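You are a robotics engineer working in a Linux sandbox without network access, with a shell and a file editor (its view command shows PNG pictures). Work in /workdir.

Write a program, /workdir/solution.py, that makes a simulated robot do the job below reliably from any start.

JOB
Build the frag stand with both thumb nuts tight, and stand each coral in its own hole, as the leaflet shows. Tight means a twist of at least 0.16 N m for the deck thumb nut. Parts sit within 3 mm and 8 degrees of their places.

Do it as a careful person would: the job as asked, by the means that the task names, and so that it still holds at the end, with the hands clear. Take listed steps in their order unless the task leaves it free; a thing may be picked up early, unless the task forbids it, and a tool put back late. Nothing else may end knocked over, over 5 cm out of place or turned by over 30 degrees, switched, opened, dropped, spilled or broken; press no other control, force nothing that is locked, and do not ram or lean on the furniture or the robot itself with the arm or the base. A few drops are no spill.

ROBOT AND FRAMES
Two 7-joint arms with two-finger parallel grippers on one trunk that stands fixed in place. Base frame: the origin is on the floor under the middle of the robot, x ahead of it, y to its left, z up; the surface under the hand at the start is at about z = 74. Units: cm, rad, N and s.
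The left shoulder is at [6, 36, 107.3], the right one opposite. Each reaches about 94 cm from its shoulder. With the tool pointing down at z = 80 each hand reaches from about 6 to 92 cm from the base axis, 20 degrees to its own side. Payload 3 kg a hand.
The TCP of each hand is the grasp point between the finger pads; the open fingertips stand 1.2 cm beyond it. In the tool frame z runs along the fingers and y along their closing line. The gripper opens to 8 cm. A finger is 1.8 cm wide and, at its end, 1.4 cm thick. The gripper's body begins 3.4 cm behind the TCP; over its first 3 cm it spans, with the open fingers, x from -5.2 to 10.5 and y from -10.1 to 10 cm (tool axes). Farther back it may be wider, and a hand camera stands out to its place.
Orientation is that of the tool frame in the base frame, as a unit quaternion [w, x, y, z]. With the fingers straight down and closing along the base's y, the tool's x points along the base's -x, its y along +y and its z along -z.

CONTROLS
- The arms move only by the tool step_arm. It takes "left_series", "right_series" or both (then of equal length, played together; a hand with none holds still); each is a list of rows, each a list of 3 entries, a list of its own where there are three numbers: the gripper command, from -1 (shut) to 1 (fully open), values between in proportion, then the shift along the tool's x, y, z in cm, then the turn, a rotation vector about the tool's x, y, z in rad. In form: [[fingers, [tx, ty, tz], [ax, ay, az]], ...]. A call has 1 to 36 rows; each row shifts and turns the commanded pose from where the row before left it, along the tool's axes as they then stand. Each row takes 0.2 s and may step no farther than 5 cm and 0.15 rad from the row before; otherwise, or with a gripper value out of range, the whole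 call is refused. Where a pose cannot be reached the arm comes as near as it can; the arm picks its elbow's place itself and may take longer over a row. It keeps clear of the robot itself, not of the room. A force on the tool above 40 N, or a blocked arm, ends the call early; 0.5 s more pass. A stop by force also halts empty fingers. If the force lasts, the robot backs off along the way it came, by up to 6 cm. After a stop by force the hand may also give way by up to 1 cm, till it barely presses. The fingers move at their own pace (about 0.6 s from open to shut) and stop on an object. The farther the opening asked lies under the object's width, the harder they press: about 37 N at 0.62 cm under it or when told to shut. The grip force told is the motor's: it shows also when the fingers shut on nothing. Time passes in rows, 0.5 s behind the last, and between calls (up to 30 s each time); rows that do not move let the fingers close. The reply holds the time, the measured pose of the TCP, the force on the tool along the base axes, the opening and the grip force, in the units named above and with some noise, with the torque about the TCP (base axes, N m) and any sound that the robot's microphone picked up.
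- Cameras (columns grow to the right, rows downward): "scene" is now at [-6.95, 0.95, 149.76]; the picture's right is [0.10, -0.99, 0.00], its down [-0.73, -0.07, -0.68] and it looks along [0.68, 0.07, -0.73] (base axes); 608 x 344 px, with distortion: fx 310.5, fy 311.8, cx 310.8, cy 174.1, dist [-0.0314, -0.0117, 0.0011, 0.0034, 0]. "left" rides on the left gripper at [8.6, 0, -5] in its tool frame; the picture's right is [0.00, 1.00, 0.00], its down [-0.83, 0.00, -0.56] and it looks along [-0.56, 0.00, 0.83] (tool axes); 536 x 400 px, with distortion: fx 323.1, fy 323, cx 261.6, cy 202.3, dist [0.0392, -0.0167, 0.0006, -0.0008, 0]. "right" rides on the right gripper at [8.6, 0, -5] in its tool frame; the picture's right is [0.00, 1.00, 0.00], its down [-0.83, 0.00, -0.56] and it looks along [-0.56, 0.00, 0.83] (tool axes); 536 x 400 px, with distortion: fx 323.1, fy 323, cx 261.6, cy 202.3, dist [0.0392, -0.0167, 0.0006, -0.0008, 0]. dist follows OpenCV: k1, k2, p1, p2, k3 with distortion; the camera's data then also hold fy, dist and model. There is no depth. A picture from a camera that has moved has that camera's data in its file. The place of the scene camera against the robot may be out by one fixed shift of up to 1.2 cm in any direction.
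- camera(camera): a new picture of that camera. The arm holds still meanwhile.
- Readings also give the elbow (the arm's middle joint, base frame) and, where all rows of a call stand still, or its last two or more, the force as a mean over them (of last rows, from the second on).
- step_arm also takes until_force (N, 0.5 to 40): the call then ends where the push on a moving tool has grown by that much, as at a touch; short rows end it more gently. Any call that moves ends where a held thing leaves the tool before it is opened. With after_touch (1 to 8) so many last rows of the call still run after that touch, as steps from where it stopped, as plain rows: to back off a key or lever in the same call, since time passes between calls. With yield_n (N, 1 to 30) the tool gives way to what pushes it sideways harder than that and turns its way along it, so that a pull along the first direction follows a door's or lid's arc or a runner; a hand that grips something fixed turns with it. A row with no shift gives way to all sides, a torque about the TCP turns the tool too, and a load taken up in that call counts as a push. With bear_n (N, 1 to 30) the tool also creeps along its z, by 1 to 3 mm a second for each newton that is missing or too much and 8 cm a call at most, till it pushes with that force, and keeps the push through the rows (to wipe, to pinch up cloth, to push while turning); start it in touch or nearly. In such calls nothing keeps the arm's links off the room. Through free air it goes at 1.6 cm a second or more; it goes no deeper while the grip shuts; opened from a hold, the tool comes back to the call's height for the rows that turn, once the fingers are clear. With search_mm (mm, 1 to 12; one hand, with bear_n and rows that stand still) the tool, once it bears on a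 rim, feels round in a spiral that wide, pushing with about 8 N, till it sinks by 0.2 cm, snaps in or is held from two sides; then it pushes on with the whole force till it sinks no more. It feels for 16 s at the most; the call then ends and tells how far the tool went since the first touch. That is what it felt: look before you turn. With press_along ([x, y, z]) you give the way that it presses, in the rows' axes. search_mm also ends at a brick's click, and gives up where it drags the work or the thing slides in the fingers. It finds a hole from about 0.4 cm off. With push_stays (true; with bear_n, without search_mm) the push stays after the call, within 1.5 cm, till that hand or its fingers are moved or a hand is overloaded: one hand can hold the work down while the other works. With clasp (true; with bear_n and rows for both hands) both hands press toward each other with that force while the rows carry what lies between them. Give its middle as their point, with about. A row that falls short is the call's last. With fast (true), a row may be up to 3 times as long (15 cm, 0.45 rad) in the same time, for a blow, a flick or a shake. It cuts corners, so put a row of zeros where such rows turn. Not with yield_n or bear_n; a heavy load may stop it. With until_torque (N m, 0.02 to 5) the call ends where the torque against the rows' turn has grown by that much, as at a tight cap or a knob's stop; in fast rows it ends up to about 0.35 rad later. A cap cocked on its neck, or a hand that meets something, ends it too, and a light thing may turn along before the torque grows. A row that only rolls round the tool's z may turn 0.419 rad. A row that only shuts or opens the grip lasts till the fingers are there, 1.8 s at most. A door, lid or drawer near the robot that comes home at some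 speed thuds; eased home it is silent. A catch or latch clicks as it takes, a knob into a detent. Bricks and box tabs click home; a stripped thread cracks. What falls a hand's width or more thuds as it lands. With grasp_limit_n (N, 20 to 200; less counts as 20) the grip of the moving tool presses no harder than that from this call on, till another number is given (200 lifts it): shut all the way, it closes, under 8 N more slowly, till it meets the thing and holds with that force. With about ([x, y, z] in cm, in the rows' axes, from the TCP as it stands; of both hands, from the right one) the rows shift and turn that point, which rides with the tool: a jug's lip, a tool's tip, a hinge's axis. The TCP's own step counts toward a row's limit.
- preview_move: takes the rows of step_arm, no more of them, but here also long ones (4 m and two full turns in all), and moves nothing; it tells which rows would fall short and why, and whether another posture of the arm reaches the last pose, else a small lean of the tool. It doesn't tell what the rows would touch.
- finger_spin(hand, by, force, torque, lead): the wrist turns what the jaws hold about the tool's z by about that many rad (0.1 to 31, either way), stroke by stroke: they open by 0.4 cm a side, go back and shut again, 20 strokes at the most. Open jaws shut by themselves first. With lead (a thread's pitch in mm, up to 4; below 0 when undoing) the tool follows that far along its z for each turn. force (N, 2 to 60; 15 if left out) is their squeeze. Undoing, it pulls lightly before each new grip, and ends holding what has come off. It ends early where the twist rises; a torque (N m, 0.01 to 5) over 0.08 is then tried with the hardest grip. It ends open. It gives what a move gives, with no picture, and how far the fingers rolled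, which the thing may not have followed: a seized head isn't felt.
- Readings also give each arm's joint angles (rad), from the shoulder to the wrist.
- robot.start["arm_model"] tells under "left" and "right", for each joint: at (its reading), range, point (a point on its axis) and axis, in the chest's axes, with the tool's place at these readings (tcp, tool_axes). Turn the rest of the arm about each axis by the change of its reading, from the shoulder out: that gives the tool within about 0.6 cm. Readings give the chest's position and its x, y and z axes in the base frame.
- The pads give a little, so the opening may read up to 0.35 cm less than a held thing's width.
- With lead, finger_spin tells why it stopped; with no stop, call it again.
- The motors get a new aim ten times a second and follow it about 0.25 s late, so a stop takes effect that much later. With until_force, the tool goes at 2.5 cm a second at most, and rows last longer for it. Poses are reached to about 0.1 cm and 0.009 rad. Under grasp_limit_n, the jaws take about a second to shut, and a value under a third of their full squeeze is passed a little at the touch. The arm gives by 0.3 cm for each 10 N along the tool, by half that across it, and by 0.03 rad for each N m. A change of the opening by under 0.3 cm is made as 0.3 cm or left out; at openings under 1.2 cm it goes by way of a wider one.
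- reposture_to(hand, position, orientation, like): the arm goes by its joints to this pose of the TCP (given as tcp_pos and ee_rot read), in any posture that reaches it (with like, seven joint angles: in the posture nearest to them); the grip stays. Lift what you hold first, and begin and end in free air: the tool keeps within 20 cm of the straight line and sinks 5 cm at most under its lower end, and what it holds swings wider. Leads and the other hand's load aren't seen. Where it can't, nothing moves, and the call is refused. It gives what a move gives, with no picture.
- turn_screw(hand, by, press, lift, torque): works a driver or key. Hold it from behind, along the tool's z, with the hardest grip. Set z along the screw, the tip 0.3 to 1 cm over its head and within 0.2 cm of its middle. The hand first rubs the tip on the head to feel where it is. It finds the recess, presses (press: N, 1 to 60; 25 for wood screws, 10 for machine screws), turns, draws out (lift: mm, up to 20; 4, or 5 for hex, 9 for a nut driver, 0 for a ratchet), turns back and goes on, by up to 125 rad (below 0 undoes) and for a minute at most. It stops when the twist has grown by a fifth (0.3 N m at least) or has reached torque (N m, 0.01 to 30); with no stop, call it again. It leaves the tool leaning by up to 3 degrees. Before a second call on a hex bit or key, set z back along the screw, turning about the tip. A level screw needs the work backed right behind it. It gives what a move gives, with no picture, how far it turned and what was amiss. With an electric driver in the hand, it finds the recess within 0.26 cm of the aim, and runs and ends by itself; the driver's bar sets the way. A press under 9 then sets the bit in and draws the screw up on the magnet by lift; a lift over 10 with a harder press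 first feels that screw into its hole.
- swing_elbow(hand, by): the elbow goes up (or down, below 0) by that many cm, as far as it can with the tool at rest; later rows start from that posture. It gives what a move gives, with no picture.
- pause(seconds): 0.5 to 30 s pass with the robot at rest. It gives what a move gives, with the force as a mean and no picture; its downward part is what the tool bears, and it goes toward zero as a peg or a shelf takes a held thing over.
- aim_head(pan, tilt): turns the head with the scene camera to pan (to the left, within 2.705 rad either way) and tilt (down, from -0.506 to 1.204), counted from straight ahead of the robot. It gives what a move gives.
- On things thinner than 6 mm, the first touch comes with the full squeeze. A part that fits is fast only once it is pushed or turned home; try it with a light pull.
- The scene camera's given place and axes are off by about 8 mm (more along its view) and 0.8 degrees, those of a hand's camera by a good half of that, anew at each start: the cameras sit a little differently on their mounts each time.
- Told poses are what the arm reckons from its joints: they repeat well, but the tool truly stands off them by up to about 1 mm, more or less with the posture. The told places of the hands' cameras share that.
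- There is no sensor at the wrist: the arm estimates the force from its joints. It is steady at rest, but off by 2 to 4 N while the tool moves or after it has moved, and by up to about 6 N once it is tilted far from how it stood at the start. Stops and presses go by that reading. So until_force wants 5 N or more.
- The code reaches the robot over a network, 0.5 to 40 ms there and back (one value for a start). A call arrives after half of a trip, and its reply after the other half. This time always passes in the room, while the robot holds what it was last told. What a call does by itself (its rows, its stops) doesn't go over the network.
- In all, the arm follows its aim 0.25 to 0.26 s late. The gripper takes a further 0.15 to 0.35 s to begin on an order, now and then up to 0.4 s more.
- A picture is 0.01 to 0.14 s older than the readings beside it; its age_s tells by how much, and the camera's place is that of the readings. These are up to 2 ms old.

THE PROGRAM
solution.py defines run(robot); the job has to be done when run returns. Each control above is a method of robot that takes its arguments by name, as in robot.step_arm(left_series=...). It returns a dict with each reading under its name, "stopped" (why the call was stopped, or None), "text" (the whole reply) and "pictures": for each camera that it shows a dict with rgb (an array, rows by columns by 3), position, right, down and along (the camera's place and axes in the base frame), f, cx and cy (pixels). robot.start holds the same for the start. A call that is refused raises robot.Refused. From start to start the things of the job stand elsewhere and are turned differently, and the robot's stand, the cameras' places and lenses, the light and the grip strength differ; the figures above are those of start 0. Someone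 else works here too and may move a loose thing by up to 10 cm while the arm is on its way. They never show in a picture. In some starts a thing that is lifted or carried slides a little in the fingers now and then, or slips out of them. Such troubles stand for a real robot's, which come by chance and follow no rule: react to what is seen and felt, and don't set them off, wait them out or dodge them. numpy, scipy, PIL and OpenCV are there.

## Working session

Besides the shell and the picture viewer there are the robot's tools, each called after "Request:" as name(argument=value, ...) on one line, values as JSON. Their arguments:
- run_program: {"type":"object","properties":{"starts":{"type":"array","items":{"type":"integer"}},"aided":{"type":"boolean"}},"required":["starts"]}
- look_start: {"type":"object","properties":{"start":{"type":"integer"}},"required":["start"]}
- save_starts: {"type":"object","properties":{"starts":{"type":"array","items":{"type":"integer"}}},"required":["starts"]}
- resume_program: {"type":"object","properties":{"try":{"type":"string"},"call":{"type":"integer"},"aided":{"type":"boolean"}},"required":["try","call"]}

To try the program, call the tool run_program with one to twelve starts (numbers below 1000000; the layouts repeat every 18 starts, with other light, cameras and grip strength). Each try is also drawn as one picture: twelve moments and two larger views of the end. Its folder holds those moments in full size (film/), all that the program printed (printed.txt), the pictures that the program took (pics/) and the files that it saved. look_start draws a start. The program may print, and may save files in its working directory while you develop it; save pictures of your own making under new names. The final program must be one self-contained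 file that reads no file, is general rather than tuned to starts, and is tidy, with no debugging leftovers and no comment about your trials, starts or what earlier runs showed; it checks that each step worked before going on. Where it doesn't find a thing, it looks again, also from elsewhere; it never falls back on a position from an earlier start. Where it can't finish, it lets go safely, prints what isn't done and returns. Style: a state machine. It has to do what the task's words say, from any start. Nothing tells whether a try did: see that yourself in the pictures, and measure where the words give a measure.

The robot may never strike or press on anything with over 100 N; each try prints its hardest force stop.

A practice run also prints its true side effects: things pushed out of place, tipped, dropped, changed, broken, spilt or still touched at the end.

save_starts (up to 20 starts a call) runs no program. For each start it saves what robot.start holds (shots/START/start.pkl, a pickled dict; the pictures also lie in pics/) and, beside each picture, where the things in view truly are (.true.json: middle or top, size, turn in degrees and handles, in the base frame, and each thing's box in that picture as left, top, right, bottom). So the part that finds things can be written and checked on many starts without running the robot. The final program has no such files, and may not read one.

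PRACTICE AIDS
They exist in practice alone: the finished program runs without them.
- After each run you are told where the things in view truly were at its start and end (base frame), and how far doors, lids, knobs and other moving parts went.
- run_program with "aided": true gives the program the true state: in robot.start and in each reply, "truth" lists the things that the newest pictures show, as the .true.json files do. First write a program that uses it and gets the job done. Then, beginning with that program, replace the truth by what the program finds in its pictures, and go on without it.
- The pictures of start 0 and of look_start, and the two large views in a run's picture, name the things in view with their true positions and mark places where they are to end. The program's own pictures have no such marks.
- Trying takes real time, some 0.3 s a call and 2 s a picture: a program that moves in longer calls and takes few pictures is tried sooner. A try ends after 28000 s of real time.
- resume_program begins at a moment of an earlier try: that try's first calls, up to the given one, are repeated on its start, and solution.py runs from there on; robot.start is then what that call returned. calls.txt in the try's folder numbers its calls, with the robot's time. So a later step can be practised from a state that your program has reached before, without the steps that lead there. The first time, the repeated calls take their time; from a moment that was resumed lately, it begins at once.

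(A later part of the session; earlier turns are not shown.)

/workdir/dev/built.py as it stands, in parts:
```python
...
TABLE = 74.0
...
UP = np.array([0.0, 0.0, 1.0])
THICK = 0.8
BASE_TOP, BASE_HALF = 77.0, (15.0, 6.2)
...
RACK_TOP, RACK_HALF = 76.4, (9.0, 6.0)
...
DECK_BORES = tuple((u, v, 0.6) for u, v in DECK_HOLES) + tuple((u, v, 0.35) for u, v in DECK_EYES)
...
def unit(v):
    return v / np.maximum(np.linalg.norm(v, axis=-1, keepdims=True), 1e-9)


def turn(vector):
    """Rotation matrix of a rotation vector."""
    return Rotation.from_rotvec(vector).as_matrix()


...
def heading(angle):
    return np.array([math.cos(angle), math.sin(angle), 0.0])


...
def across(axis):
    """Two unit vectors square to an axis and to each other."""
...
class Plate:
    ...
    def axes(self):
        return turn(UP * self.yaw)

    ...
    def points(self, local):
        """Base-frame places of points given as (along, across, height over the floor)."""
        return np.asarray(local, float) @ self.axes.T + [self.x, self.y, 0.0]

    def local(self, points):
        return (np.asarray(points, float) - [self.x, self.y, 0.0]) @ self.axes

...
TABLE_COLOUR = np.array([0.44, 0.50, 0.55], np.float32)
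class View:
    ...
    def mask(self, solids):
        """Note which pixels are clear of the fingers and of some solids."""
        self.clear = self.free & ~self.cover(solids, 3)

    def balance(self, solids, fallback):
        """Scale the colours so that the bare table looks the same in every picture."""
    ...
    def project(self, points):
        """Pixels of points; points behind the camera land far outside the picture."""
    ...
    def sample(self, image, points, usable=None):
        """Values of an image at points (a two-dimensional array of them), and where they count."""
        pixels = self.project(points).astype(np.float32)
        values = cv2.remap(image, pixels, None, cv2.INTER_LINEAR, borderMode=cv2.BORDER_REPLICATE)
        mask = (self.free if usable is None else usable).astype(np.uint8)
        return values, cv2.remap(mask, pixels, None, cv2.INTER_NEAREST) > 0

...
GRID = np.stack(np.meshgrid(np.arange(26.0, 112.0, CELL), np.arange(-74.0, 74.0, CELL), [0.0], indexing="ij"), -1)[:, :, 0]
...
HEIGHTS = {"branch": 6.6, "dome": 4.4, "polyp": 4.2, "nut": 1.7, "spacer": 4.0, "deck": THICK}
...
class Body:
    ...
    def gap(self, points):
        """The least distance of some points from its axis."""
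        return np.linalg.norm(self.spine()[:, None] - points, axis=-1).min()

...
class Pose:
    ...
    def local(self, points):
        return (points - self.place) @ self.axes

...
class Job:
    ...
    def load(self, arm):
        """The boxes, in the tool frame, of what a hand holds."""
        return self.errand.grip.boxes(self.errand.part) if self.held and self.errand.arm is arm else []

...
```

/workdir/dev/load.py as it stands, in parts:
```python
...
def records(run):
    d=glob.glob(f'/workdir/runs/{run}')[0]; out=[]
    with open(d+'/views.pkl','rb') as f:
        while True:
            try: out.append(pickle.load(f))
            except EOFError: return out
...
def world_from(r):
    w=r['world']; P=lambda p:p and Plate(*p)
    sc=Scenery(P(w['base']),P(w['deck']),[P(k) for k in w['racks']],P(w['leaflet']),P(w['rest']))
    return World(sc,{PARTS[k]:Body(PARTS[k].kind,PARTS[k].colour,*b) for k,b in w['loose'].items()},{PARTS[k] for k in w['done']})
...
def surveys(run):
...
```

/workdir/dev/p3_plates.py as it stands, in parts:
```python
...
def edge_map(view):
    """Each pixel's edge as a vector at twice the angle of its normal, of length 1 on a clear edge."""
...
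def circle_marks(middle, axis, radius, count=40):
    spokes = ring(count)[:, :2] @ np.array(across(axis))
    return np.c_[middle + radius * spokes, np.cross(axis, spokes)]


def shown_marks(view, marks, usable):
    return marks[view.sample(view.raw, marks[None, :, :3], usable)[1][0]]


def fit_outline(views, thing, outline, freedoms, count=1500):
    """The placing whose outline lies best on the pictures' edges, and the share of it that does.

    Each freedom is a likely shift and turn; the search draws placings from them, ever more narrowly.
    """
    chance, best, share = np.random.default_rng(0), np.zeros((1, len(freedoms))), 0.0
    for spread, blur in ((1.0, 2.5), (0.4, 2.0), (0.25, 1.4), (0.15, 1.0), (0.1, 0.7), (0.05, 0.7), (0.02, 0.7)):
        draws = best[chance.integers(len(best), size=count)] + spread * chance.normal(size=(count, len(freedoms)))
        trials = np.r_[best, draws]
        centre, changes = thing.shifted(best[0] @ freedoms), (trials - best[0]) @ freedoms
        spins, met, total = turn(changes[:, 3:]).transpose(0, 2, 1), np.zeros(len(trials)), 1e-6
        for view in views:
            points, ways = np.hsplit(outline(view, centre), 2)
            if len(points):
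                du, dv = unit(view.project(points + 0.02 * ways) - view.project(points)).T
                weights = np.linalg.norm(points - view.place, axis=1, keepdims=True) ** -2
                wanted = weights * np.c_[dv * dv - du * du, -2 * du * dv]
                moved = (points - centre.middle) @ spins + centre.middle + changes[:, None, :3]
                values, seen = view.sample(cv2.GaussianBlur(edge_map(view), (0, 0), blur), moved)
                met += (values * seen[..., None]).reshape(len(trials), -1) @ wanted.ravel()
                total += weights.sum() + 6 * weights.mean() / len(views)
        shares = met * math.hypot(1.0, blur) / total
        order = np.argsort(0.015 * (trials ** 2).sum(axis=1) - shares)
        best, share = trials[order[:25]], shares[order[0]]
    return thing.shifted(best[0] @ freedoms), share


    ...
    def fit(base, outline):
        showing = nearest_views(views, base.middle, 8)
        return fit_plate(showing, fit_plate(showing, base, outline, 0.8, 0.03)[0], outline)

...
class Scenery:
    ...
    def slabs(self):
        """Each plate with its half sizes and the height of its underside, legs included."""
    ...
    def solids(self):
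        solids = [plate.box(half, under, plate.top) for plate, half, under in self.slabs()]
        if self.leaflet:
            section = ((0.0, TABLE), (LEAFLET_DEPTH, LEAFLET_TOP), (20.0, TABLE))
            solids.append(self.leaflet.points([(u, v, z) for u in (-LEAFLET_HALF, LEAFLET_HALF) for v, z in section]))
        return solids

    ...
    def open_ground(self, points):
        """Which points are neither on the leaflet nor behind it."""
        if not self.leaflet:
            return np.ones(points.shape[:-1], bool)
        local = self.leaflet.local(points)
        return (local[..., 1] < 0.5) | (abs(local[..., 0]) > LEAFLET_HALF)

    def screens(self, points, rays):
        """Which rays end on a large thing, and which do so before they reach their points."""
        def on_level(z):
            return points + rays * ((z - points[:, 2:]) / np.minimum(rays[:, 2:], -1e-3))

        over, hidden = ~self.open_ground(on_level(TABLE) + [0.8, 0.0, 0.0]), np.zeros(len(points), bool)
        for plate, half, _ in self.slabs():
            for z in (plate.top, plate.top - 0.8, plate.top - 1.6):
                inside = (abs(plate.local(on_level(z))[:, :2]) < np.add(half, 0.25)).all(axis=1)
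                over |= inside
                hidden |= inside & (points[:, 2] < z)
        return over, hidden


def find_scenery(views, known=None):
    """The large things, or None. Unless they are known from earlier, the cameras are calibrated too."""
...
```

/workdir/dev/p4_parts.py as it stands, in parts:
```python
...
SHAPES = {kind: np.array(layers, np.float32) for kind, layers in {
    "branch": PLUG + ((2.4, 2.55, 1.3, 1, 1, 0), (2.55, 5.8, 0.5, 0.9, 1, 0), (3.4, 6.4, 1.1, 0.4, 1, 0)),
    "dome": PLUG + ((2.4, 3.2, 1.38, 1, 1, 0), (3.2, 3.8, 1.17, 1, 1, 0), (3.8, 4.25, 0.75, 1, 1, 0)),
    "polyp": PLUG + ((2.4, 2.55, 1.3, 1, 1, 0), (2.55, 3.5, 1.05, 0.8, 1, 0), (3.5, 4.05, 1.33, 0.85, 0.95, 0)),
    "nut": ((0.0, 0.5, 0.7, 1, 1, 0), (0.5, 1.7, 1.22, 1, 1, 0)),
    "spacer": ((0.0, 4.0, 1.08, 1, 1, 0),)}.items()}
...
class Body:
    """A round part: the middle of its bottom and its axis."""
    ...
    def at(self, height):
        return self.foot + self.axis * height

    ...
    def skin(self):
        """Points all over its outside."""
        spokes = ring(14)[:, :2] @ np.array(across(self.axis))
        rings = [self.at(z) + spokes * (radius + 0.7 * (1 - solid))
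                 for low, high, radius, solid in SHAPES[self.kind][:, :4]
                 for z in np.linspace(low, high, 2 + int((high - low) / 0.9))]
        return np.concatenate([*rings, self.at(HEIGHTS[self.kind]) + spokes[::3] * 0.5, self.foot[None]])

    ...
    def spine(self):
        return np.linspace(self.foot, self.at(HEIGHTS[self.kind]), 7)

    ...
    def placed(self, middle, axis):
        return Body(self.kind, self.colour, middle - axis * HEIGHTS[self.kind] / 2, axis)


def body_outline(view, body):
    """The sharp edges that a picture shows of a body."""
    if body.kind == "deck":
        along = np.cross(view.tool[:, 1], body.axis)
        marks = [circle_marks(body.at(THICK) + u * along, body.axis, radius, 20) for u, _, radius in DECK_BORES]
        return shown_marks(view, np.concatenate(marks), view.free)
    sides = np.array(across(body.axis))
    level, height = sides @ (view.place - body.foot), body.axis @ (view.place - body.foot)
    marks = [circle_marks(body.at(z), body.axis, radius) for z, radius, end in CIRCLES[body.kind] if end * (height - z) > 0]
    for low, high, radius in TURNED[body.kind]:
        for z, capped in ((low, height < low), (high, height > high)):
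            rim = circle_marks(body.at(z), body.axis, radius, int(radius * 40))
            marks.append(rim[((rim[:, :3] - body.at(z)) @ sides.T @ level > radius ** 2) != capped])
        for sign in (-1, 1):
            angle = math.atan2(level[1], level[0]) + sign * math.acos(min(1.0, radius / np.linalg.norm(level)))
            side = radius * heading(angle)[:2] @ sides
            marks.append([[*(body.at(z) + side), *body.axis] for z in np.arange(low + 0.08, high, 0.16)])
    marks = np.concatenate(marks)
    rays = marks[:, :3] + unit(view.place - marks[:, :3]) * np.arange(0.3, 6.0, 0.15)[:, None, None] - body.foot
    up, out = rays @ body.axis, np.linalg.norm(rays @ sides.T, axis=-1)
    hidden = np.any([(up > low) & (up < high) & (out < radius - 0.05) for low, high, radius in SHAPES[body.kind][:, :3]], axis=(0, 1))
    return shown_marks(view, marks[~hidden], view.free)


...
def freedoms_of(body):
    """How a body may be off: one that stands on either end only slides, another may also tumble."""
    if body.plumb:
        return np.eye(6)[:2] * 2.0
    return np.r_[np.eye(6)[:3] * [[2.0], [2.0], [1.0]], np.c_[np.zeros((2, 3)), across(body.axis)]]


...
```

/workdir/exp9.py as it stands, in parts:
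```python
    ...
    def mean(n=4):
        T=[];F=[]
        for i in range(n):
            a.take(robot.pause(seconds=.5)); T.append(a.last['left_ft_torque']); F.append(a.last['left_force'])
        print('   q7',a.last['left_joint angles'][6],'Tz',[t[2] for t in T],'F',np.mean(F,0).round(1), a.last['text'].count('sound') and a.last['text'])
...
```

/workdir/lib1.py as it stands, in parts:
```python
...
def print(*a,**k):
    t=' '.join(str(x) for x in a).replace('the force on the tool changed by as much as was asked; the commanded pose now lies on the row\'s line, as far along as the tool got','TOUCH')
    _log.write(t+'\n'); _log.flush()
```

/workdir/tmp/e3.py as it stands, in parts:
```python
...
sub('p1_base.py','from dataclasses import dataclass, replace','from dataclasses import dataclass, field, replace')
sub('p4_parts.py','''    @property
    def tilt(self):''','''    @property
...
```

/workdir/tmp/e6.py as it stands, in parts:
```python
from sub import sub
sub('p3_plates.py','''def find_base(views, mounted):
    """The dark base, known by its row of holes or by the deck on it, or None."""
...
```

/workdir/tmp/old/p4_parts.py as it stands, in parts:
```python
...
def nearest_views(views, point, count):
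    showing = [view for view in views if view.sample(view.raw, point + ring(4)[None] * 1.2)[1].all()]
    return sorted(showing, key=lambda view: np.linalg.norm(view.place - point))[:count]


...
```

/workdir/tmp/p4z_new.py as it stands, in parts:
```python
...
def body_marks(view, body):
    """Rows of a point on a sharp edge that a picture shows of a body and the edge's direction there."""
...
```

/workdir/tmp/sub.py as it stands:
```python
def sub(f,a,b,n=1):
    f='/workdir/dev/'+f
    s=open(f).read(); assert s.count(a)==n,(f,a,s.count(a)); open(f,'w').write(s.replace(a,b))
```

View /workdir/tmp/a.png

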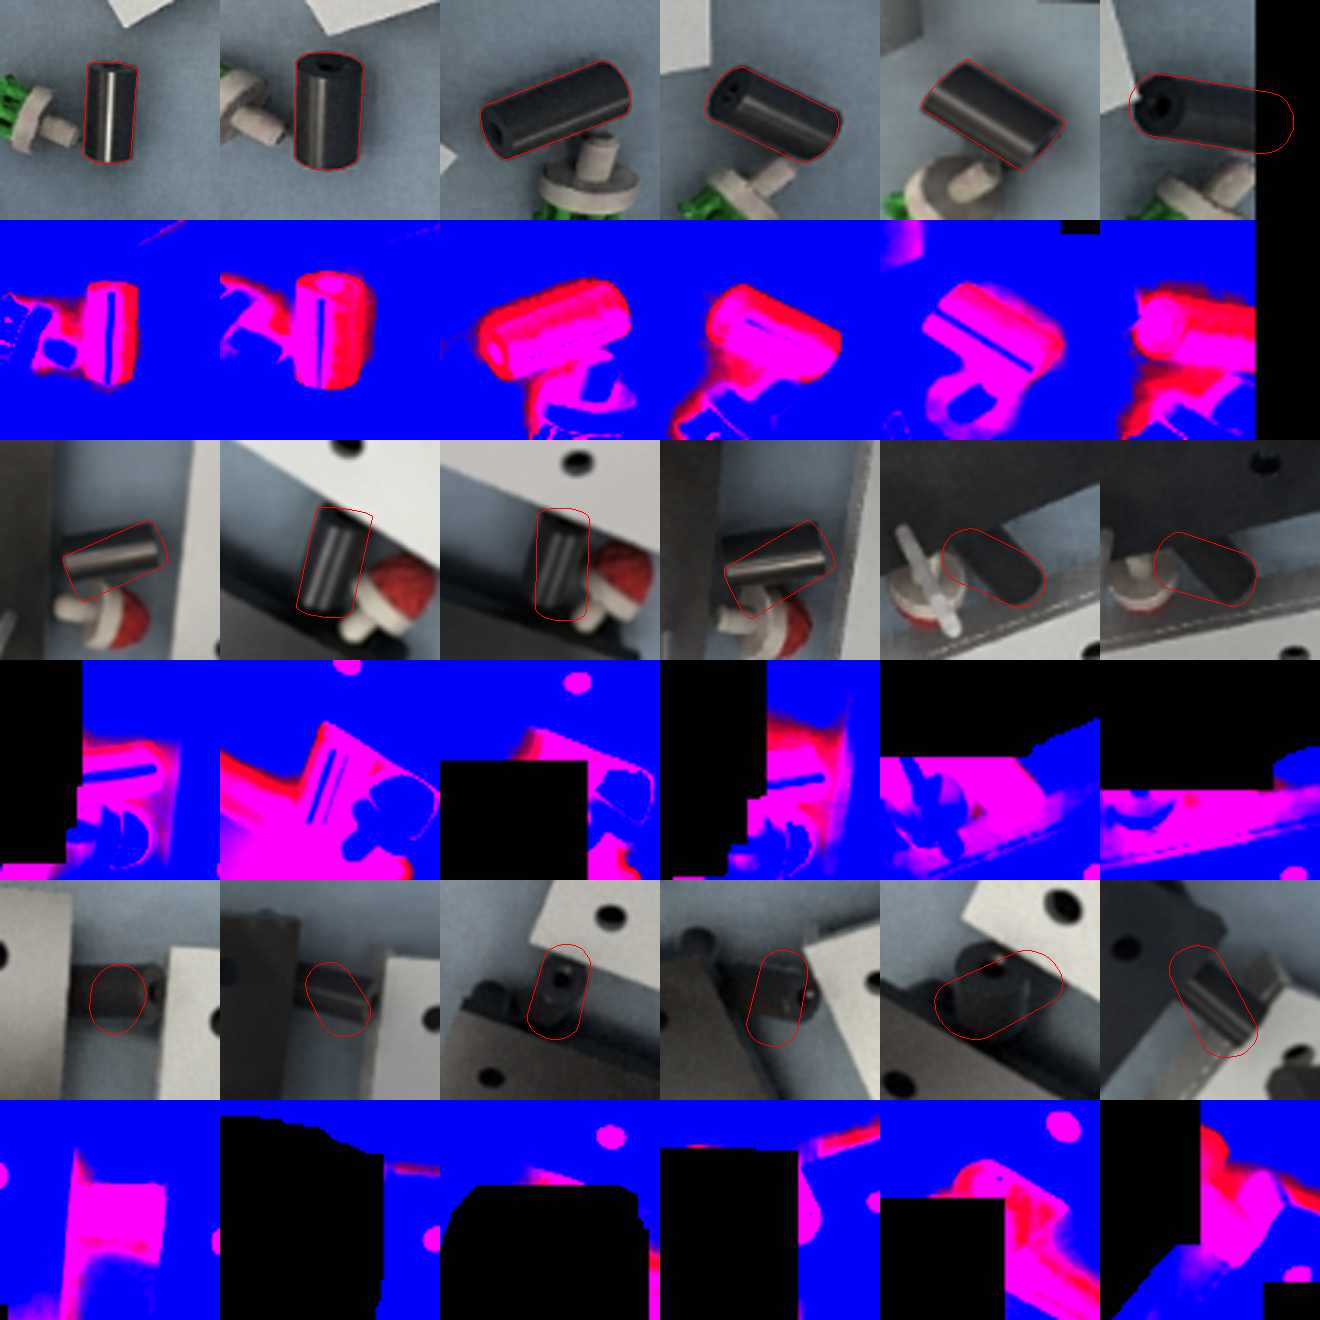

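```bash
cd /workdir && cat > tmp/spacer_new.py <<'E'

# ---------------------------------------------------------------- the spacers
# They are as dark as the base and the shadows, so they are known by their edges.

TUMBLED = [turn(heading(angle) * tilt) @ UP
           for tilt, sweep, count in ((1.57, math.pi, 12), (1.25, math.tau, 20), (0.95, math.tau, 18), (0.6, math.tau, 12))
           for angle in np.arange(count) * sweep / count]


def darkness(view):
    """How dark each pixel is against the table, with narrow gleams left out."""
    if "dark" not in view.maps:
        rgb = cv2.morphologyEx(cv2.GaussianBlur(view.rgb, (0, 0), 0.6), cv2.MORPH_OPEN, np.ones((5, 5), np.uint8))
        view.maps["dark"] = np.clip((0.8 - (rgb / TABLE_COLOUR).max(axis=2)) / 0.25, 0, 1)
    return view.maps["dark"]


def dark_share(views, points, scenery):
    """For each of some points, in which views it can be seen, and how dark it is in those."""
    darks, shown = np.array([view.sample(darkness(view), points[None]) for view in views])[:, :, 0].swapaxes(0, 1)
    shown = shown * [~scenery.hides(points, view.place) for view in views]
    return shown, (darks * shown).sum(axis=0) / np.maximum(shown.sum(axis=0), 1)


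def fit_spacer(views, body, scenery):
    """Fit a spacer closely; gives it with a score from 0 to 1."""
    freedoms = 0.13 * freedoms_of(body)
    body, share = fit_outline(views, body, outline_among(scenery), freedoms, 400 if body.plumb else 1200)
    shown, dark = dark_share(views, body.spine()[1:-1], scenery)
    return body, share, (dark * shown).sum() / (shown.sum() + 0.1)


def scan_for_spacer(views, centre, axes, scenery, others):
    """The spacer near a point, with one of some axes, whose outline the pictures show best."""
    span = np.arange(-3.4, 3.41, 0.2)
    levels = np.arange(TABLE + 1.05, BASE_TOP + 1.3, 0.25) if len(axes) > 1 else np.array([TABLE, RACK_TOP, BASE_TOP]) + 2.0
    places = np.stack(np.meshgrid(centre[0] + span, centre[1] + span, levels), -1).reshape(-1, 3)
    centre = places.mean(axis=0)
    shown, dark = dark_share(views, places, scenery)
    for body in others:
        dark *= spatial.cKDTree(body.spine()).query(places)[0] > 1.2
    bodies = [Body("spacer", "black", centre - 2.0 * axis, axis) for axis in axes]
    shares = np.zeros((len(axes), len(places)), np.float32)
    for view, seen in zip(views, shown):
        size = int(2.6 * view.lens[0, 0] / ((centre - view.place) @ view.axes[:, 2]) * 1.3)
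        pixels = np.clip(np.round(view.project(places)), 0, np.array(view.raw.shape[1::-1]) - 1).astype(int)
        (left, top), (right, bottom) = np.maximum(pixels.min(axis=0) - size, 0), pixels.max(axis=0) + size
        edges = cv2.split(cv2.GaussianBlur(edge_map(view)[top:bottom, left:right], (0, 0), 1.6))
        for share, body in zip(shares, bodies):
            marks = body_marks(view.place, body)
            cols, rows = np.clip(np.round(view.project(marks[:, :3]) - view.project(centre)), -size, size).astype(int).T + size
            kernels = np.zeros((2 * size + 1, 2 * size + 1, 2), np.float32)
            np.add.at(kernels, (rows, cols), edge_vectors(view, marks) / len(marks))
            response = sum(cv2.filter2D(edge, -1, kernel) for edge, kernel in zip(edges, cv2.split(kernels)))
            share += seen * response[pixels[:, 1] - top, pixels[:, 0] - left]
    shares *= np.minimum(1.0, dark / 0.7) / (shown.sum(axis=0) + 1.0)
    k, i = np.unravel_index(shares.argmax(), shares.shape)
    return bodies[k].placed(places[i], axes[k]), shares[k, i]
E
cat > tmp/e7.py <<'E'
from sub import sub
sub('p3_plates.py','''def fit_outline(''','''def edge_vectors(view, marks):
    """What the edge map should show at marks."""
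    du, dv = unit(view.project(marks[:, :3] + 0.02 * marks[:, 3:]) - view.project(marks[:, :3])).T
    return np.c_[dv * dv - du * du, -2 * du * dv]


def fit_outline(''')
sub('p3_plates.py','''            points, ways = np.hsplit(outline(view, centre), 2)
            if len(points):
                du, dv = unit(view.project(points + 0.02 * ways) - view.project(points)).T
                weights = np.linalg.norm(points - view.place, axis=1, keepdims=True) ** -2
                wanted = weights * np.c_[dv * dv - du * du, -2 * du * dv]
                moved = (points - centre.middle) @ spins + centre.middle + changes[:, None, :3]
                values, seen = view.sample(cv2.GaussianBlur(edge_map(view), (0, 0), blur), moved)
                met += (values * seen[..., None]).reshape(len(trials), -1) @ wanted.ravel()
''','''            marks = outline(view, centre)
            if len(marks):
                weights = np.linalg.norm(marks[:, :3] - view.place, axis=1, keepdims=True) ** -2
                moved = (marks[:, :3] - centre.middle) @ spins + centre.middle + changes[:, None, :3]
                values, seen = view.sample(cv2.GaussianBlur(edge_map(view), (0, 0), blur), moved)
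                met += (values * seen[..., None]).reshape(len(trials), -1) @ (weights * edge_vectors(view, marks)).ravel()
''')
sub('p3_plates.py','''    def screens(self''','''    def hides(self, points, eye):
        """Which points lie under or behind a plate, as seen from a place."""
        hidden, rays = np.zeros(len(points), bool), (eye - points) / (eye[2] - points[:, 2:])
        for plate, half, _ in self.slabs():
            for z in (plate.top, plate.top - 0.6):
                crossings = plate.local(points + rays * (z - points[:, 2:]))
                hidden |= (points[:, 2] < z - 0.1) & (abs(crossings[:, :2]) < np.add(half, 0.1)).all(axis=1)
        return hidden

    def screens(self''')
sub('p4_parts.py','''def body_outline(view, body):
    """The sharp edges that a picture shows of a body."""
    if body.kind == "deck":
        along = np.cross(view.tool[:, 1], body.axis)
        marks = [circle_marks(body.at(THICK) + u * along, body.axis, radius, 20) for u, _, radius in DECK_BORES]
        return shown_marks(view, np.concatenate(marks), view.free)
    sides = np.array(across(body.axis))
    level, height = sides @ (view.place - body.foot), body.axis @ (view.place - body.foot)
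''','''def body_marks(eye, body):
    """The sharp edges of a body that face a place."""
    sides = np.array(across(body.axis))
    level, height = sides @ (eye - body.foot), body.axis @ (eye - body.foot)
''')
sub('p4_parts.py','''unit(view.place - marks[:, :3]) * np.arange(0.3, 6.0, 0.15)[:, None, None] - body.foot
    up, out = rays @ body.axis, np.linalg.norm(rays @ sides.T, axis=-1)
    hidden = np.any([(up > low) & (up < high) & (out < radius - 0.05) for low, high, radius in SHAPES[body.kind][:, :3]], axis=(0, 1))
    return shown_marks(view, marks[~hidden], view.free)
''','''unit(eye - marks[:, :3]) * np.arange(0.3, 6.0, 0.15)[:, None, None] - body.foot
    up, out = rays @ body.axis, np.linalg.norm(rays @ sides.T, axis=-1)
    inside = [(up > low) & (up < high) & (out < radius - 0.05) for low, high, radius in SHAPES[body.kind][:, :3]]
    return marks[~np.any(inside, axis=(0, 1))]


def body_outline(view, body):
    """The edges that a picture shows of a body in the open; of the deck, which lies across the hand, its bores."""
    if body.kind != "deck":
        return shown_marks(view, body_marks(view.place, body), view.free)
    along = np.cross(view.tool[:, 1], body.axis)
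    marks = [circle_marks(body.at(THICK) + u * along, body.axis, radius, 20) for u, _, radius in DECK_BORES]
    return shown_marks(view, np.concatenate(marks), view.free)


def outline_among(scenery):
    """The outline of a body that the plates may hide in part."""
    def outline(view, body):
        marks = body_outline(view, body)
        return marks[~scenery.hides(marks[:, :3], view.place)]
    return outline
''')
E
cd tmp && python3 e7.py && cd .. && cp tmp/spacer_new.py dev/p4z_spacers.py && cat > tmp/mkcases.py <<'E'
# cache: for every survey of the debug runs the scenery that was found
import sys; sys.path.insert(0,'/workdir/dev')
from load import *
import os
def cases(pattern):
    for d in sorted(glob.glob('/workdir/runs/'+pattern)):
        run=os.path.basename(d)
        if not os.path.exists(d+'/views.pkl'): continue
        R=records(run)
        for n,(k,views,w,truth) in enumerate(surveys(run)[:7 if '032_start99' not in run else 2]):
            c=f'/workdir/tmp/sc/{run}_{k}.pkl'
            if not os.path.exists(c):
                if w:
                    for v in views: v.mask([b.skin() for b in w.bodies()])
                    sc=find_scenery(views,w.scenery)
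                else:
                    nxt=next((r for r in R[k:] if r['state']!='survey'),R[-1]); sc=world_from(nxt).scenery
                pickle.dump(sc,open(c,'wb'))
            sc=pickle.load(open(c,'rb'))
            if not sc: print('no scenery',run,k); continue
            for v in views: v.balance(sc.solids(),v.gain); v.mask([])
            yield f'{run}_{k}',views,sc,w,truth
E
mkdir -p tmp/sc; cat > tmp/t54.py <<'E'
import sys; sys.path.insert(0,'/workdir/tmp')
from mkcases import *
rng=np.random.default_rng(0)
for name,views,sc,w,truth in cases(sys.argv[1]):
    if sc.mounted: continue
    T=truth.get('deck spacer',[])
    for t in T:
        p=np.array(t['centre'])
        if p[2]>78.5: continue
        c=p+rng.uniform(-2.5,2.5,3)*[1,1,0]; vs=nearest_views(views,c,7); t0=time.time()
        b,s=scan_for_spacer(vs,c,TUMBLED if 5<t['tilt']<175 else [UP],sc,[]); t1=time.time(); b2,sh,dk=fit_spacer(vs,b,sc)
        print(name,p,'tilt',t['tilt'],'scan %.3f'%s,b.middle-p,'fit %.2f dark %.2f'%(sh,dk),b2.middle-p,'%.0f'%np.degrees(b2.tilt),'t %.1f %.1f'%(t1-t0,time.time()-t1),flush=True)
E
(python3 tmp/t54.py '032_start9[1-4]' > tmp/o1.txt 2>&1 &  python3 tmp/t54.py '032_start[91][05-9]*' > tmp/o2.txt 2>&1; wait); cat tmp/o1.txt tmp/o2.txt
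```

```text
032_start91_0 [70.9  3.3 76. ] tilt 0 scan 0.279 [-0.12  0.05  0.  ] fit 0.64 dark 1.00 [-0.04  0.03  0.  ] 0 t 0.2 0.2
032_start91_0 [ 48.1 -38.3  76. ] tilt 0 scan 0.257 [-0.02 -0.03  0.  ] fit 0.63 dark 0.95 [-0.04 -0.03  0.  ] 0 t 0.1 0.1
032_start91_22 [62.9 -3.4 75. ] tilt 90 scan 0.190 [-0.07 -0.05  0.05] fit 0.47 dark 0.99 [-0.02 -0.01  0.12] 91 t 1.3 0.4
032_start91_22 [ 48.1 -38.3  76. ] tilt 0 scan 0.258 [-0.02 -0.02  0.  ] fit 0.64 dark 0.98 [-0.03 -0.03  0.  ] 0 t 0.1 0.1
032_start91_48 [68.  16.4 75. ] tilt 90 scan 0.235 [-0.01 -0.13  0.05] fit 0.57 dark 1.00 [-0.03 -0.06  0.06] 91 t 1.3 0.5
032_start91_48 [ 48.1 -38.3  76. ] tilt 0 scan 0.256 [-0.02  0.02  0.  ] fit 0.66 dark 0.97 [-0.03 -0.02  0.  ] 0 t 0.1 0.1
032_start92_0 [60.3 -1.8 76. ] tilt 0 scan 0.227 [-0.    0.01  0.  ] fit 0.54 dark 0.97 [-0.01  0.05  0.  ] 0 t 0.2 0.2
032_start92_0 [ 57.7 -23.2  76. ] tilt 0 scan 0.244 [-0.08  0.05  0.  ] fit 0.68 dark 0.99 [-0.09  0.09  0.  ] 0 t 0.1 0.2
032_start92_30 [60.5 -5.2 75. ] tilt 90 scan 0.222 [-0.02  0.02  0.05] fit 0.55 dark 1.00 [-0.05  0.07  0.06] 89 t 1.4 0.4
032_start92_30 [ 57.7 -23.2  76. ] tilt 0 scan 0.247 [-0.2   0.13  0.  ] fit 0.69 dark 0.99 [-0.08  0.09  0.  ] 0 t 0.1 0.2
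032_start92_50 [60.5 -5.2 75. ] tilt 90 scan 0.225 [-0.06  0.04  0.05] fit 0.54 dark 1.00 [-0.06  0.11  0.03] 90 t 1.3 0.4
032_start92_50 [ 57.7 -23.2  76. ] tilt 0 scan 0.266 [-0.09  0.13  0.  ] fit 0.69 dark 0.99 [-0.08  0.07  0.  ] 0 t 0.1 0.2
032_start94_0 [48.3 33.3 76. ] tilt 0 scan 0.231 [-0.07 -0.05  0.  ] fit 0.64 dark 0.88 [-0.02 -0.01  0.  ] 0 t 0.1 0.1
032_start94_0 [ 56.8 -33.4  76. ] tilt 0 scan 0.249 [-0.11 -0.04  0.  ] fit 0.66 dark 1.00 [-0.03 -0.01  0.  ] 0 t 0.1 0.1
032_start94_26 [68.1 16.6 76.2] tilt 41 scan 0.193 [ 0.07 -0.01 -0.4 ] fit 0.53 dark 1.00 [ 0.03 -0.06 -0.29] 42 t 1.3 0.4
032_start94_26 [ 56.8 -33.4  76. ] tilt 0 scan 0.238 [-0.05  0.04  0.  ] fit 0.67 dark 0.90 [-0.06 -0.    0.  ] 0 t 0.1 0.1
032_start94_61 [ 56.8 -33.4  76. ] tilt 0 scan 0.234 [-0.08  0.06  0.  ] fit 0.66 dark 0.99 [-0.03 -0.03  0.  ] 0 t 0.1 0.1
032_start101_0 [43.9 14.6 76. ] tilt 0 scan 0.276 [0.08 0.05 0.  ] fit 0.67 dark 0.99 [ 0.03 -0.02  0.  ] 0 t 0.1 0.1
032_start101_0 [ 64.5 -53.2  76. ] tilt 0 scan 0.253 [-0.02 -0.03  0.  ] fit 0.68 dark 1.00 [-0.03 -0.05  0.  ] 0 t 0.2 0.2
032_start101_22 [50.5 13.6 75. ] tilt 90 scan 0.228 [0.13 0.15 0.05] fit 0.50 dark 0.84 [0.03 0.02 0.01] 90 t 1.4 0.4
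032_start101_22 [ 64.5 -53.2  76. ] tilt 0 scan 0.265 [-0.02 -0.02  0.  ] fit 0.70 dark 1.00 [-0.01  0.    0.  ] 0 t 0.1 0.1
032_start101_48 [55.2  5.2 76. ] tilt 56 scan 0.154 [0.19 0.07 0.05] fit 0.39 dark 1.00 [ 0.08  0.01 -0.01] 55 t 1.4 0.3
032_start101_48 [ 64.5 -53.2  76. ] tilt 0 scan 0.277 [-0.02  0.02  0.  ] fit 0.71 dark 1.00 [-0.03 -0.01  0.  ] 0 t 0.1 0.1
032_start95_0 [43.2 28.6 76. ] tilt 0 scan 0.219 [-0.    0.01  0.  ] fit 0.59 dark 0.99 [ 0.   -0.01  0.  ] 0 t 0.1 0.1
032_start95_0 [69.  -3.8 76. ] tilt 0 scan 0.244 [0.12 0.05 0.  ] fit 0.57 dark 1.00 [ 0.08 -0.06  0.  ] 0 t 0.2 0.2
032_start95_26 [43.4 30.7 75. ] tilt 90 scan 0.213 [-0.02  0.02  0.05] fit 0.48 dark 0.98 [-0.04 -0.07  0.07] 92 t 0.9 0.2
032_start95_26 [69.  -3.8 76. ] tilt 0 scan 0.244 [ 0.   -0.07  0.  ] fit 0.63 dark 1.00 [ 0.07 -0.05  0.  ] 0 t 0.2 0.2
032_start95_51 [71.7 16.3 75. ] tilt 90 scan 0.248 [0.14 0.04 0.05] fit 0.51 dark 1.00 [ 0.12 -0.08  0.01] 90 t 1.3 0.5
032_start95_51 [69.  -3.8 76. ] tilt 0 scan 0.258 [ 0.11 -0.07  0.  ] fit 0.61 dark 1.00 [ 0.06 -0.08  0.  ] 0 t 0.1 0.2
032_start96_0 [58.1  3.6 76. ] tilt 0 scan 0.247 [ 0.13 -0.05  0.  ] fit 0.51 dark 1.00 [ 0.03 -0.02  0.  ] 0 t 0.2 0.2
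032_start96_0 [ 58.2 -42.5  76. ] tilt 0 scan 0.235 [-0.11 -0.04  0.  ] fit 0.67 dark 1.00 [-0.02 -0.08  0.  ] 0 t 0.1 0.1
032_start96_22 [ 58.2 -42.5  76. ] tilt 0 scan 0.258 [ 0.07 -0.01  0.  ] fit 0.67 dark 1.00 [-0.03 -0.03  0.  ] 0 t 0.1 0.1
032_start96_40 [ 77.7 -22.9  75. ] tilt 90 scan 0.206 [0.15 0.04 0.05] fit 0.53 dark 0.99 [ 0.04 -0.04  0.03] 92 t 1.3 0.5
032_start97_0 [47.2 15.6 76. ] tilt 0 scan 0.225 [0.12 0.06 0.  ] fit 0.64 dark 0.91 [ 0.04 -0.02  0.  ] 0 t 0.1 0.2
032_start97_0 [ 58.4 -59.   76. ] tilt 0 scan 0.264 [0.1  0.08 0.  ] fit 0.68 dark 0.91 [ 0.06 -0.01  0.  ] 0 t 0.2 0.1
032_start97_22 [68.1  2.1 75. ] tilt 90 scan 0.142 [-0.02  0.05  0.8 ] fit 0.24 dark 0.89 [-0.06  0.03  0.8 ] 59 t 1.8 0.4
032_start97_22 [ 58.4 -59.   76. ] tilt 0 scan 0.249 [0.08 0.05 0.  ] fit 0.68 dark 0.93 [0.03 0.02 0.  ] 0 t 0.1 0.1
032_start99_0 [78.4  6.2 76. ] tilt 0 scan 0.252 [ 0.12 -0.11  0.  ] fit 0.64 dark 1.00 [ 0.02 -0.07  0.  ] 0 t 0.2 0.2
032_start99_0 [44.5  7.2 76. ] tilt 0 scan 0.248 [ 0.   -0.01  0.  ] fit 0.62 dark 1.00 [0.   0.02 0.  ] 0 t 0.1 0.1
032_start99_21 [78.4  6.2 76. ] tilt 0 scan 0.246 [ 0.1  -0.19  0.  ] fit 0.62 dark 0.97 [ 0.03 -0.11  0.  ] 0 t 0.2 0.2
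032_start99_21 [44.5  7.2 76. ] tilt 0 scan 0.219 [0.03 0.05 0.  ] fit 0.62 dark 1.00 [-0.01  0.03  0.  ] 0 t 0.0 0.1
```

```bash
cd /workdir && cat > dev/p4z_spacers.py <<'E'

# ---------------------------------------------------------------- the spacers
# They are as dark as the base and the shadows, so they are known by their edges.

TUMBLED = [turn(heading(angle) * tilt) @ UP
           for tilt, sweep, count in ((1.57, math.pi, 14), (1.25, math.tau, 20), (0.95, math.tau, 18), (0.6, math.tau, 12))
           for angle in np.arange(count) * sweep / count]
SCAN_REACH = 3.2


def darkness(view):
    """How dark each pixel is against the table, with narrow gleams left out."""
    if "dark" not in view.maps:
        rgb = cv2.morphologyEx(cv2.GaussianBlur(view.rgb, (0, 0), 0.6), cv2.MORPH_OPEN, np.ones((5, 5), np.uint8))
        view.maps["dark"] = np.clip((0.8 - (rgb / TABLE_COLOUR).max(axis=2)) / 0.25, 0, 1)
    return view.maps["dark"]


def darkness_at(views, points, scenery):
    """Which pictures show each of some points (a two-dimensional array of them), and how dark they show it."""
    darks, shown = zip(*(view.sample(darkness(view), points) for view in views))
    shown = np.array(shown) & [~scenery.hides(points, view.place) for view in views]
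    return shown, (darks * shown).sum(axis=0) / (shown.sum(axis=0) + 0.1)


def fit_spacer(views, body, scenery):
    """Fit a spacer closely; gives it with a score from 0 to 1."""
    body, share = fit_outline(views, body, outline_among(scenery), 0.13 * freedoms_of(body), 400 if body.plumb else 1200)
    shown, dark = darkness_at(views, body.spine()[None, 1:-1], scenery)
    return body, min(1.0, share / 0.55) * min(1.0, (dark * shown).sum() / (0.6 * shown.sum() + 0.1))


def scan(views, centre, levels, axes, scenery, others):
    """For each of some axes the spacer near a point whose outline the pictures show best; the likely ones, best first."""
    span = np.arange(-SCAN_REACH, SCAN_REACH + 0.1, 0.2)
    places = np.stack(np.meshgrid(centre[0] + span, centre[1] + span, levels), -1).reshape(-1, 3)
    shown, dark = (found[..., 0, :] for found in darkness_at(views, places[None], scenery))
    for body in others:
        dark *= spatial.cKDTree(body.spine()).query(places, distance_upper_bound=2.0)[0] > (1.8 if body.kind == "spacer" else 0.9)
    bodies = [Body("spacer", "black", centre - axis * HEIGHTS["spacer"] / 2, axis) for axis in axes]
    shares = np.zeros((len(axes), len(places)), np.float32)
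    for view, seen in zip(views, shown):
        size = int(3.2 * view.lens[0, 0] / ((centre - view.place) @ view.axes[:, 2]))
        pixels = np.clip(np.round(view.project(places)), 0, np.array(view.raw.shape[1::-1]) - 1).astype(int)
        (left, top), (right, bottom) = np.maximum(pixels.min(axis=0) - size, 0), pixels.max(axis=0) + size
        edges = cv2.split(cv2.GaussianBlur(edge_map(view)[top:bottom, left:right], (0, 0), size / 22) * size / 22)
        for share, body in zip(shares, bodies):
            marks, kernels = body_marks(view.place, body), np.zeros((2 * size + 1, 2 * size + 1, 2), np.float32)
            cols, rows = np.clip(np.round(view.project(marks[:, :3]) - view.project(centre)), -size, size).astype(int).T
            np.add.at(kernels, (rows + size, cols + size), edge_vectors(view, marks) / len(marks))
            response = sum(cv2.filter2D(edge, -1, kernel) for edge, kernel in zip(edges, cv2.split(kernels)))
            share += seen * response[pixels[:, 1] - top, pixels[:, 0] - left]
    shares *= np.minimum(1.0, dark / 0.7) / (shown.sum(axis=0) + 1.0)
    return [bodies[k].placed(places[shares[k].argmax()], axes[k]) for k in np.argsort(-shares.max(axis=1)) if shares[k].max() > 0.12]


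def locate_spacer(views, spot, scenery, others=()):
    """The spacer that stands or lies near a spot, or None, and the score of that."""
    centre = np.array([*spot[:2], TABLE + 2.0])
    views, fits = nearest_views(views, centre, 9), [(None, 0.0)]
    for levels, axes in ((np.array([TABLE, RACK_TOP, BASE_TOP]) + 2.0, [UP]), (np.arange(TABLE + 1.05, BASE_TOP + 1.3, 0.25), TUMBLED)):
        if views and max(score for _, score in fits) < 0.85:
            fits += [fit_spacer(views, body, scenery) for body in scan(views, centre, levels, axes, scenery, others)[:4]]
    return max(fits, key=lambda fit: fit[1])


def find_spacers(views, count, scenery, others):
    """Up to so many spacers; the dark places are searched, those that stand out first."""
    darks = [darkness_at(views, GRID + UP * z, scenery)[1] for z in (TABLE + 1.2, TABLE + 2.5, BASE_TOP + 0.8)]
    darks = ndimage.uniform_filter(darks, (0, 3, 3)) * scenery.open_ground(GRID)
    promise = ((darks > 0.7) * (1 + darks - ndimage.gaussian_filter(darks, (0, 5, 5)))).max(axis=0)
    fits = []
    for _ in range(45):
        if promise.max() == 0 or sum(score > 0.75 for _, score in fits) >= count:
            break
        spot = GRID[np.unravel_index(promise.argmax(), promise.shape)]
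        promise[abs(GRID - spot).max(axis=2) < SCAN_REACH] = 0
        body, score = locate_spacer(views, spot, scenery, others)
        if DBG: print('    spot',spot,body and (body.middle,round(body.tilt,2)),round(score,2))
        rivals = [fit for fit in fits if body and fit[0].gap(body.middle) < 1.8]
        if score > max([0.45] + [fit[1] for fit in rivals]):
            fits = [fit for fit in fits if fit[0].gap(body.middle) >= 1.8] + [(body, score)]
    return [body for body, _ in sorted(fits, key=lambda fit: -fit[1])[:count]]

DBG=1
E
cat > tmp/e8.py <<'E'
from sub import sub
sub('p3_plates.py','''        hidden, rays = np.zeros(len(points), bool), (eye - points) / (eye[2] - points[:, 2:])
        for plate, half, _ in self.slabs():
            for z in (plate.top, plate.top - 0.6):
                crossings = plate.local(points + rays * (z - points[:, 2:]))
                hidden |= (points[:, 2] < z - 0.1) & (abs(crossings[:, :2]) < np.add(half, 0.1)).all(axis=1)
''','''        hidden = np.zeros(points.shape[:-1], bool)
        for plate, half, _ in self.slabs():
            (u, v, z), (eye_u, eye_v, eye_z) = np.moveaxis(plate.local(points), -1, 0), plate.local(eye)
            for level in (plate.top, plate.top - 0.6):
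                t = (level - z) / (eye_z - z)
                hidden |= (z < level - 0.1) & (abs(u + t * (eye_u - u)) < half[0] + 0.1) & (abs(v + t * (eye_v - v)) < half[1] + 0.1)
''')
E
(cd tmp; python3 e8.py); cat > tmp/t55.py <<'E'
import sys; sys.path.insert(0,'/workdir/tmp')
from mkcases import *
for name,views,sc,w,truth in cases(sys.argv[1]):
    if name!=sys.argv[2]: continue
    print(name,[(t['centre'],t['tilt']) for t in truth.get('deck spacer',[])]); t0=time.time()
    print(find_spacers(views,3,sc,[]),time.time()-t0)
E
(python3 tmp/t55.py 032_start97 032_start97_22 > tmp/o1.txt 2>&1 &  python3 tmp/t55.py 032_start101 032_start101_48 > tmp/o2.txt 2>&1; wait); cat tmp/o1.txt tmp/o2.txt
```

```text
032_start97_22 [([68.1, 2.1, 75.0], 90), ([58.4, -59.0, 76.0], 0)]
    spot [ 86.8 -14.    0. ] (array([ 86.66, -14.98,  78.07]), 1.0) 0.64
    spot [ 86.  -28.4   0. ] (array([ 86.51, -28.74,  77.27]), 0.97) 0.62
    spot [ 86.4 -24.4   0. ] (array([ 87.53, -26.34,  75.02]), 0.56) 0.66
    spot [ 61.2 -44.8   0. ] None 0.0
    spot [ 86.4 -21.2   0. ] (array([ 87.47, -21.35,  75.56]), 0.64) 0.69
    spot [ 86.4 -18.    0. ] (array([ 87.55, -15.22,  76.06]), 1.26) 0.67
    spot [52. -4.  0.] (array([52.07, -4.03, 75.06]), 1.3) 0.36
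    spot [ 50.4 -55.2   0. ] (array([ 50.52, -55.36,  75.81]), 1.55) 0.51
    spot [ 58.4 -58.4   0. ] (array([ 58.43, -58.98,  76.  ]), 0.0) 1.0
    spot [ 59.6 -28.    0. ] (array([ 61.21, -29.01,  77.01]), 1.52) 0.5
    spot [ 67.6 -39.6   0. ] (array([ 68.43, -36.48,  75.04]), 0.97) 0.26
    spot [ 56.  -38.4   0. ] (array([ 55.76, -35.44,  75.06]), 1.01) 0.21
    spot [86.8 -4.8  0. ] (array([89.21, -4.36, 76.06]), 0.58) 0.53
    spot [61.2 -7.6  0. ] None 0.0
    spot [72.4 -1.2  0. ] (array([71.94, -0.39, 75.35]), 0.95) 0.26
    spot [ 60. -24.   0.] None 0.0
    spot [ 60.4 -18.    0. ] (array([ 61.79, -20.61,  77.01]), 1.48) 0.35
    spot [ 60.8 -12.    0. ] None 0.0
    spot [ 55.6 -44.4   0. ] None 0.0
    spot [61.2 -4.4  0. ] (array([63.11, -1.49, 76.93]), 1.5) 0.38
    spot [28.  20.4  0. ] None 0.0
    spot [28. 46.  0.] None 0.0
    spot [62.4 -0.4  0. ] (array([63.58, -1.  , 75.03]), 1.58) 0.59
    spot [61.6 17.6  0. ] (array([60.79, 16.92, 75.08]), 0.93) 0.38
    spot [28. 40.  0.] None 0.0
    spot [ 27.6 -34.    0. ] None 0.0
    spot [65.6 17.2  0. ] None 0.0
    spot [69.6 16.8  0. ] None 0.0
    spot [68.8 -0.4  0. ] (array([68.19,  2.09, 75.08]), 1.6) 0.78
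    spot [28.  34.4  0. ] None 0.0
    spot [68.   4.8  0. ] (array([68.18,  2.11, 75.08]), 1.61) 0.7
    spot [ 67.6 -50.4   0. ] (array([ 68.16, -51.44,  76.  ]), 0.0) 0.44
    spot [82.4 -1.2  0. ] (array([82.16, -2.68, 75.3 ]), 0.88) 0.47
    spot [26.   7.6  0. ] (array([24.77,  7.22, 75.31]), 0.59) 0.62
    spot [28.  23.6  0. ] None 0.0
    spot [ 31.2 -30.4   0. ] (array([ 30.29, -30.21,  77.52]), 1.25) 0.31
    spot [28.4 13.2  0. ] (array([26.41, 12.68, 77.31]), 1.66) 0.96
[Body(kind='spacer', colour='black', foot=array([ 58.43, -58.98,  74.  ]), axis=array([0., 0., 1.])), Body(kind='spacer', colour='black', foot=array([24.57, 13.43, 77.5 ]), axis=array([ 0.92, -0.38, -0.09])), Body(kind='spacer', colour='black', foot=array([67.82,  4.06, 75.13]), axis=array([ 0.19, -0.98, -0.03]))] 48.15146613121033
032_start101_48 [([55.2, 5.2, 76.0], 56), ([64.5, -53.2, 76.0], 0)]
    spot [ 80.4 -26.8   0. ] (array([ 82.42, -25.88,  75.  ]), 0.67) 0.69
    spot [ 79.2 -32.8   0. ] (array([ 81.38, -31.79,  75.02]), 0.85) 0.61
    spot [ 83.6 -10.    0. ] (array([85.47, -9.83, 76.27]), 1.21) 0.54
    spot [ 81.2 -22.4   0. ] (array([ 83.61, -19.32,  75.02]), 0.8) 0.68
    spot [ 64.4 -53.6   0. ] (array([ 64.46, -53.22,  76.  ]), 0.0) 1.0
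    spot [44.  -3.6  0. ] (array([42.98, -3.33, 75.3 ]), 1.59) 0.45
    spot [ 81.6 -19.2   0. ] (array([ 83.08, -19.12,  75.31]), 0.62) 0.56
    spot [28.4 42.4  0. ] None 0.0
    spot [ 56.4 -26.8   0. ] (array([ 59.74, -26.01,  77.01]), 1.17) 0.68
    spot [62.8  2.4  0. ] (array([62.35,  1.84, 75.02]), 1.34) 0.45
    spot [ 28.4 -33.6   0. ] None 0.0
    spot [ 51.2 -26.4   0. ] (array([ 51.55, -25.37,  77.03]), 1.38) 0.5
    spot [28.8 20.4  0. ] None 0.0
    spot [28.  39.2  0. ] None 0.0
    spot [ 62.4 -23.6   0. ] (array([ 59.71, -26.03,  77.03]), 1.14) 0.57
    spot [68.4 18.4  0. ] (array([69.01, 17.97, 75.05]), 0.95) 0.36
    spot [28. 36.  0.] None 0.0
    spot [61.2 18.8  0. ] None 0.0
    spot [ 28.4 -18.    0. ] None 0.0
    spot [51.2 -4.8  0. ] None 0.0
    spot [ 28.4 -14.8   0. ] None 0.0
    spot [55.2  6.8  0. ] (array([55.27,  5.19, 75.98]), 0.97) 0.73
    spot [ 50.  -20.4   0. ] (array([ 51.65, -23.69,  77.54]), 1.55) 0.18
    spot [51.6  0.4  0. ] (array([53.17,  2.84, 74.99]), 0.62) 0.32
    spot [59.2  2.8  0. ] (array([61.9 ,  2.06, 75.08]), 1.61) 0.51
    spot [54.   3.6  0. ] (array([55.29,  5.21, 75.88]), 0.95) 0.72
    spot [28.  13.2  0. ] None 0.0
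    spot [ 28.4 -21.2   0. ] None 0.0
    spot [28.  32.8  0. ] None 0.0
    spot [26.4  6.4  0. ] (array([26.41,  6.72, 75.31]), 1.6) 0.66
    spot [28.8 23.6  0. ] (array([28.08, 20.8 , 75.29]), 1.31) 0.85
    spot [ 31.6 -30.    0. ] (array([ 31.36, -28.57,  77.79]), 1.29) 0.63
    spot [ 28.  -30.4   0. ] None 0.0
    spot [ 32.  -26.4   0. ] (array([ 31.3 , -28.54,  77.54]), 1.28) 0.66
    spot [26.  -4.4  0. ] (array([26.76, -4.95, 77.06]), 1.22) 0.6
    spot [ 28.4 -24.4   0. ] None 0.0
    spot [32.4 29.6  0. ] (array([31.43, 28.13, 75.79]), 1.27) 0.69
    spot [28.4 29.6  0. ] None 0.0
    spot [28.4  9.6  0. ] (array([26.36,  6.64, 75.06]), 1.6) 0.66
    spot [ 28.4 -11.6   0. ] (array([27.05, -8.24, 78.06]), 1.59) 0.55
    spot [ 62.  -12.4   0. ] None 0.0
    spot [28.  -8.4  0. ] (array([26.83, -9.35, 77.32]), 1.22) 0.66
    spot [62.4 -6.8  0. ] None 0.0
    spot [32.4 26.4  0. ] (array([31.17, 28.42, 75.31]), 1.26) 0.72
    spot [62.8 -0.8  0. ] (array([60.94,  2.44, 75.07]), 0.93) 0.37
[Body(kind='spacer', colour='black', foot=array([ 64.46, -53.22,  74.  ]), axis=array([0., 0., 1.])), Body(kind='spacer', colour='black', foot=array([26.82, 22.26, 74.77]), axis=array([ 0.63, -0.73,  0.26])), Body(kind='spacer', colour='black', foot=array([55.14,  3.54, 74.85]), axis=array([0.06, 0.82, 0.57]))] 47.81238150596619
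```

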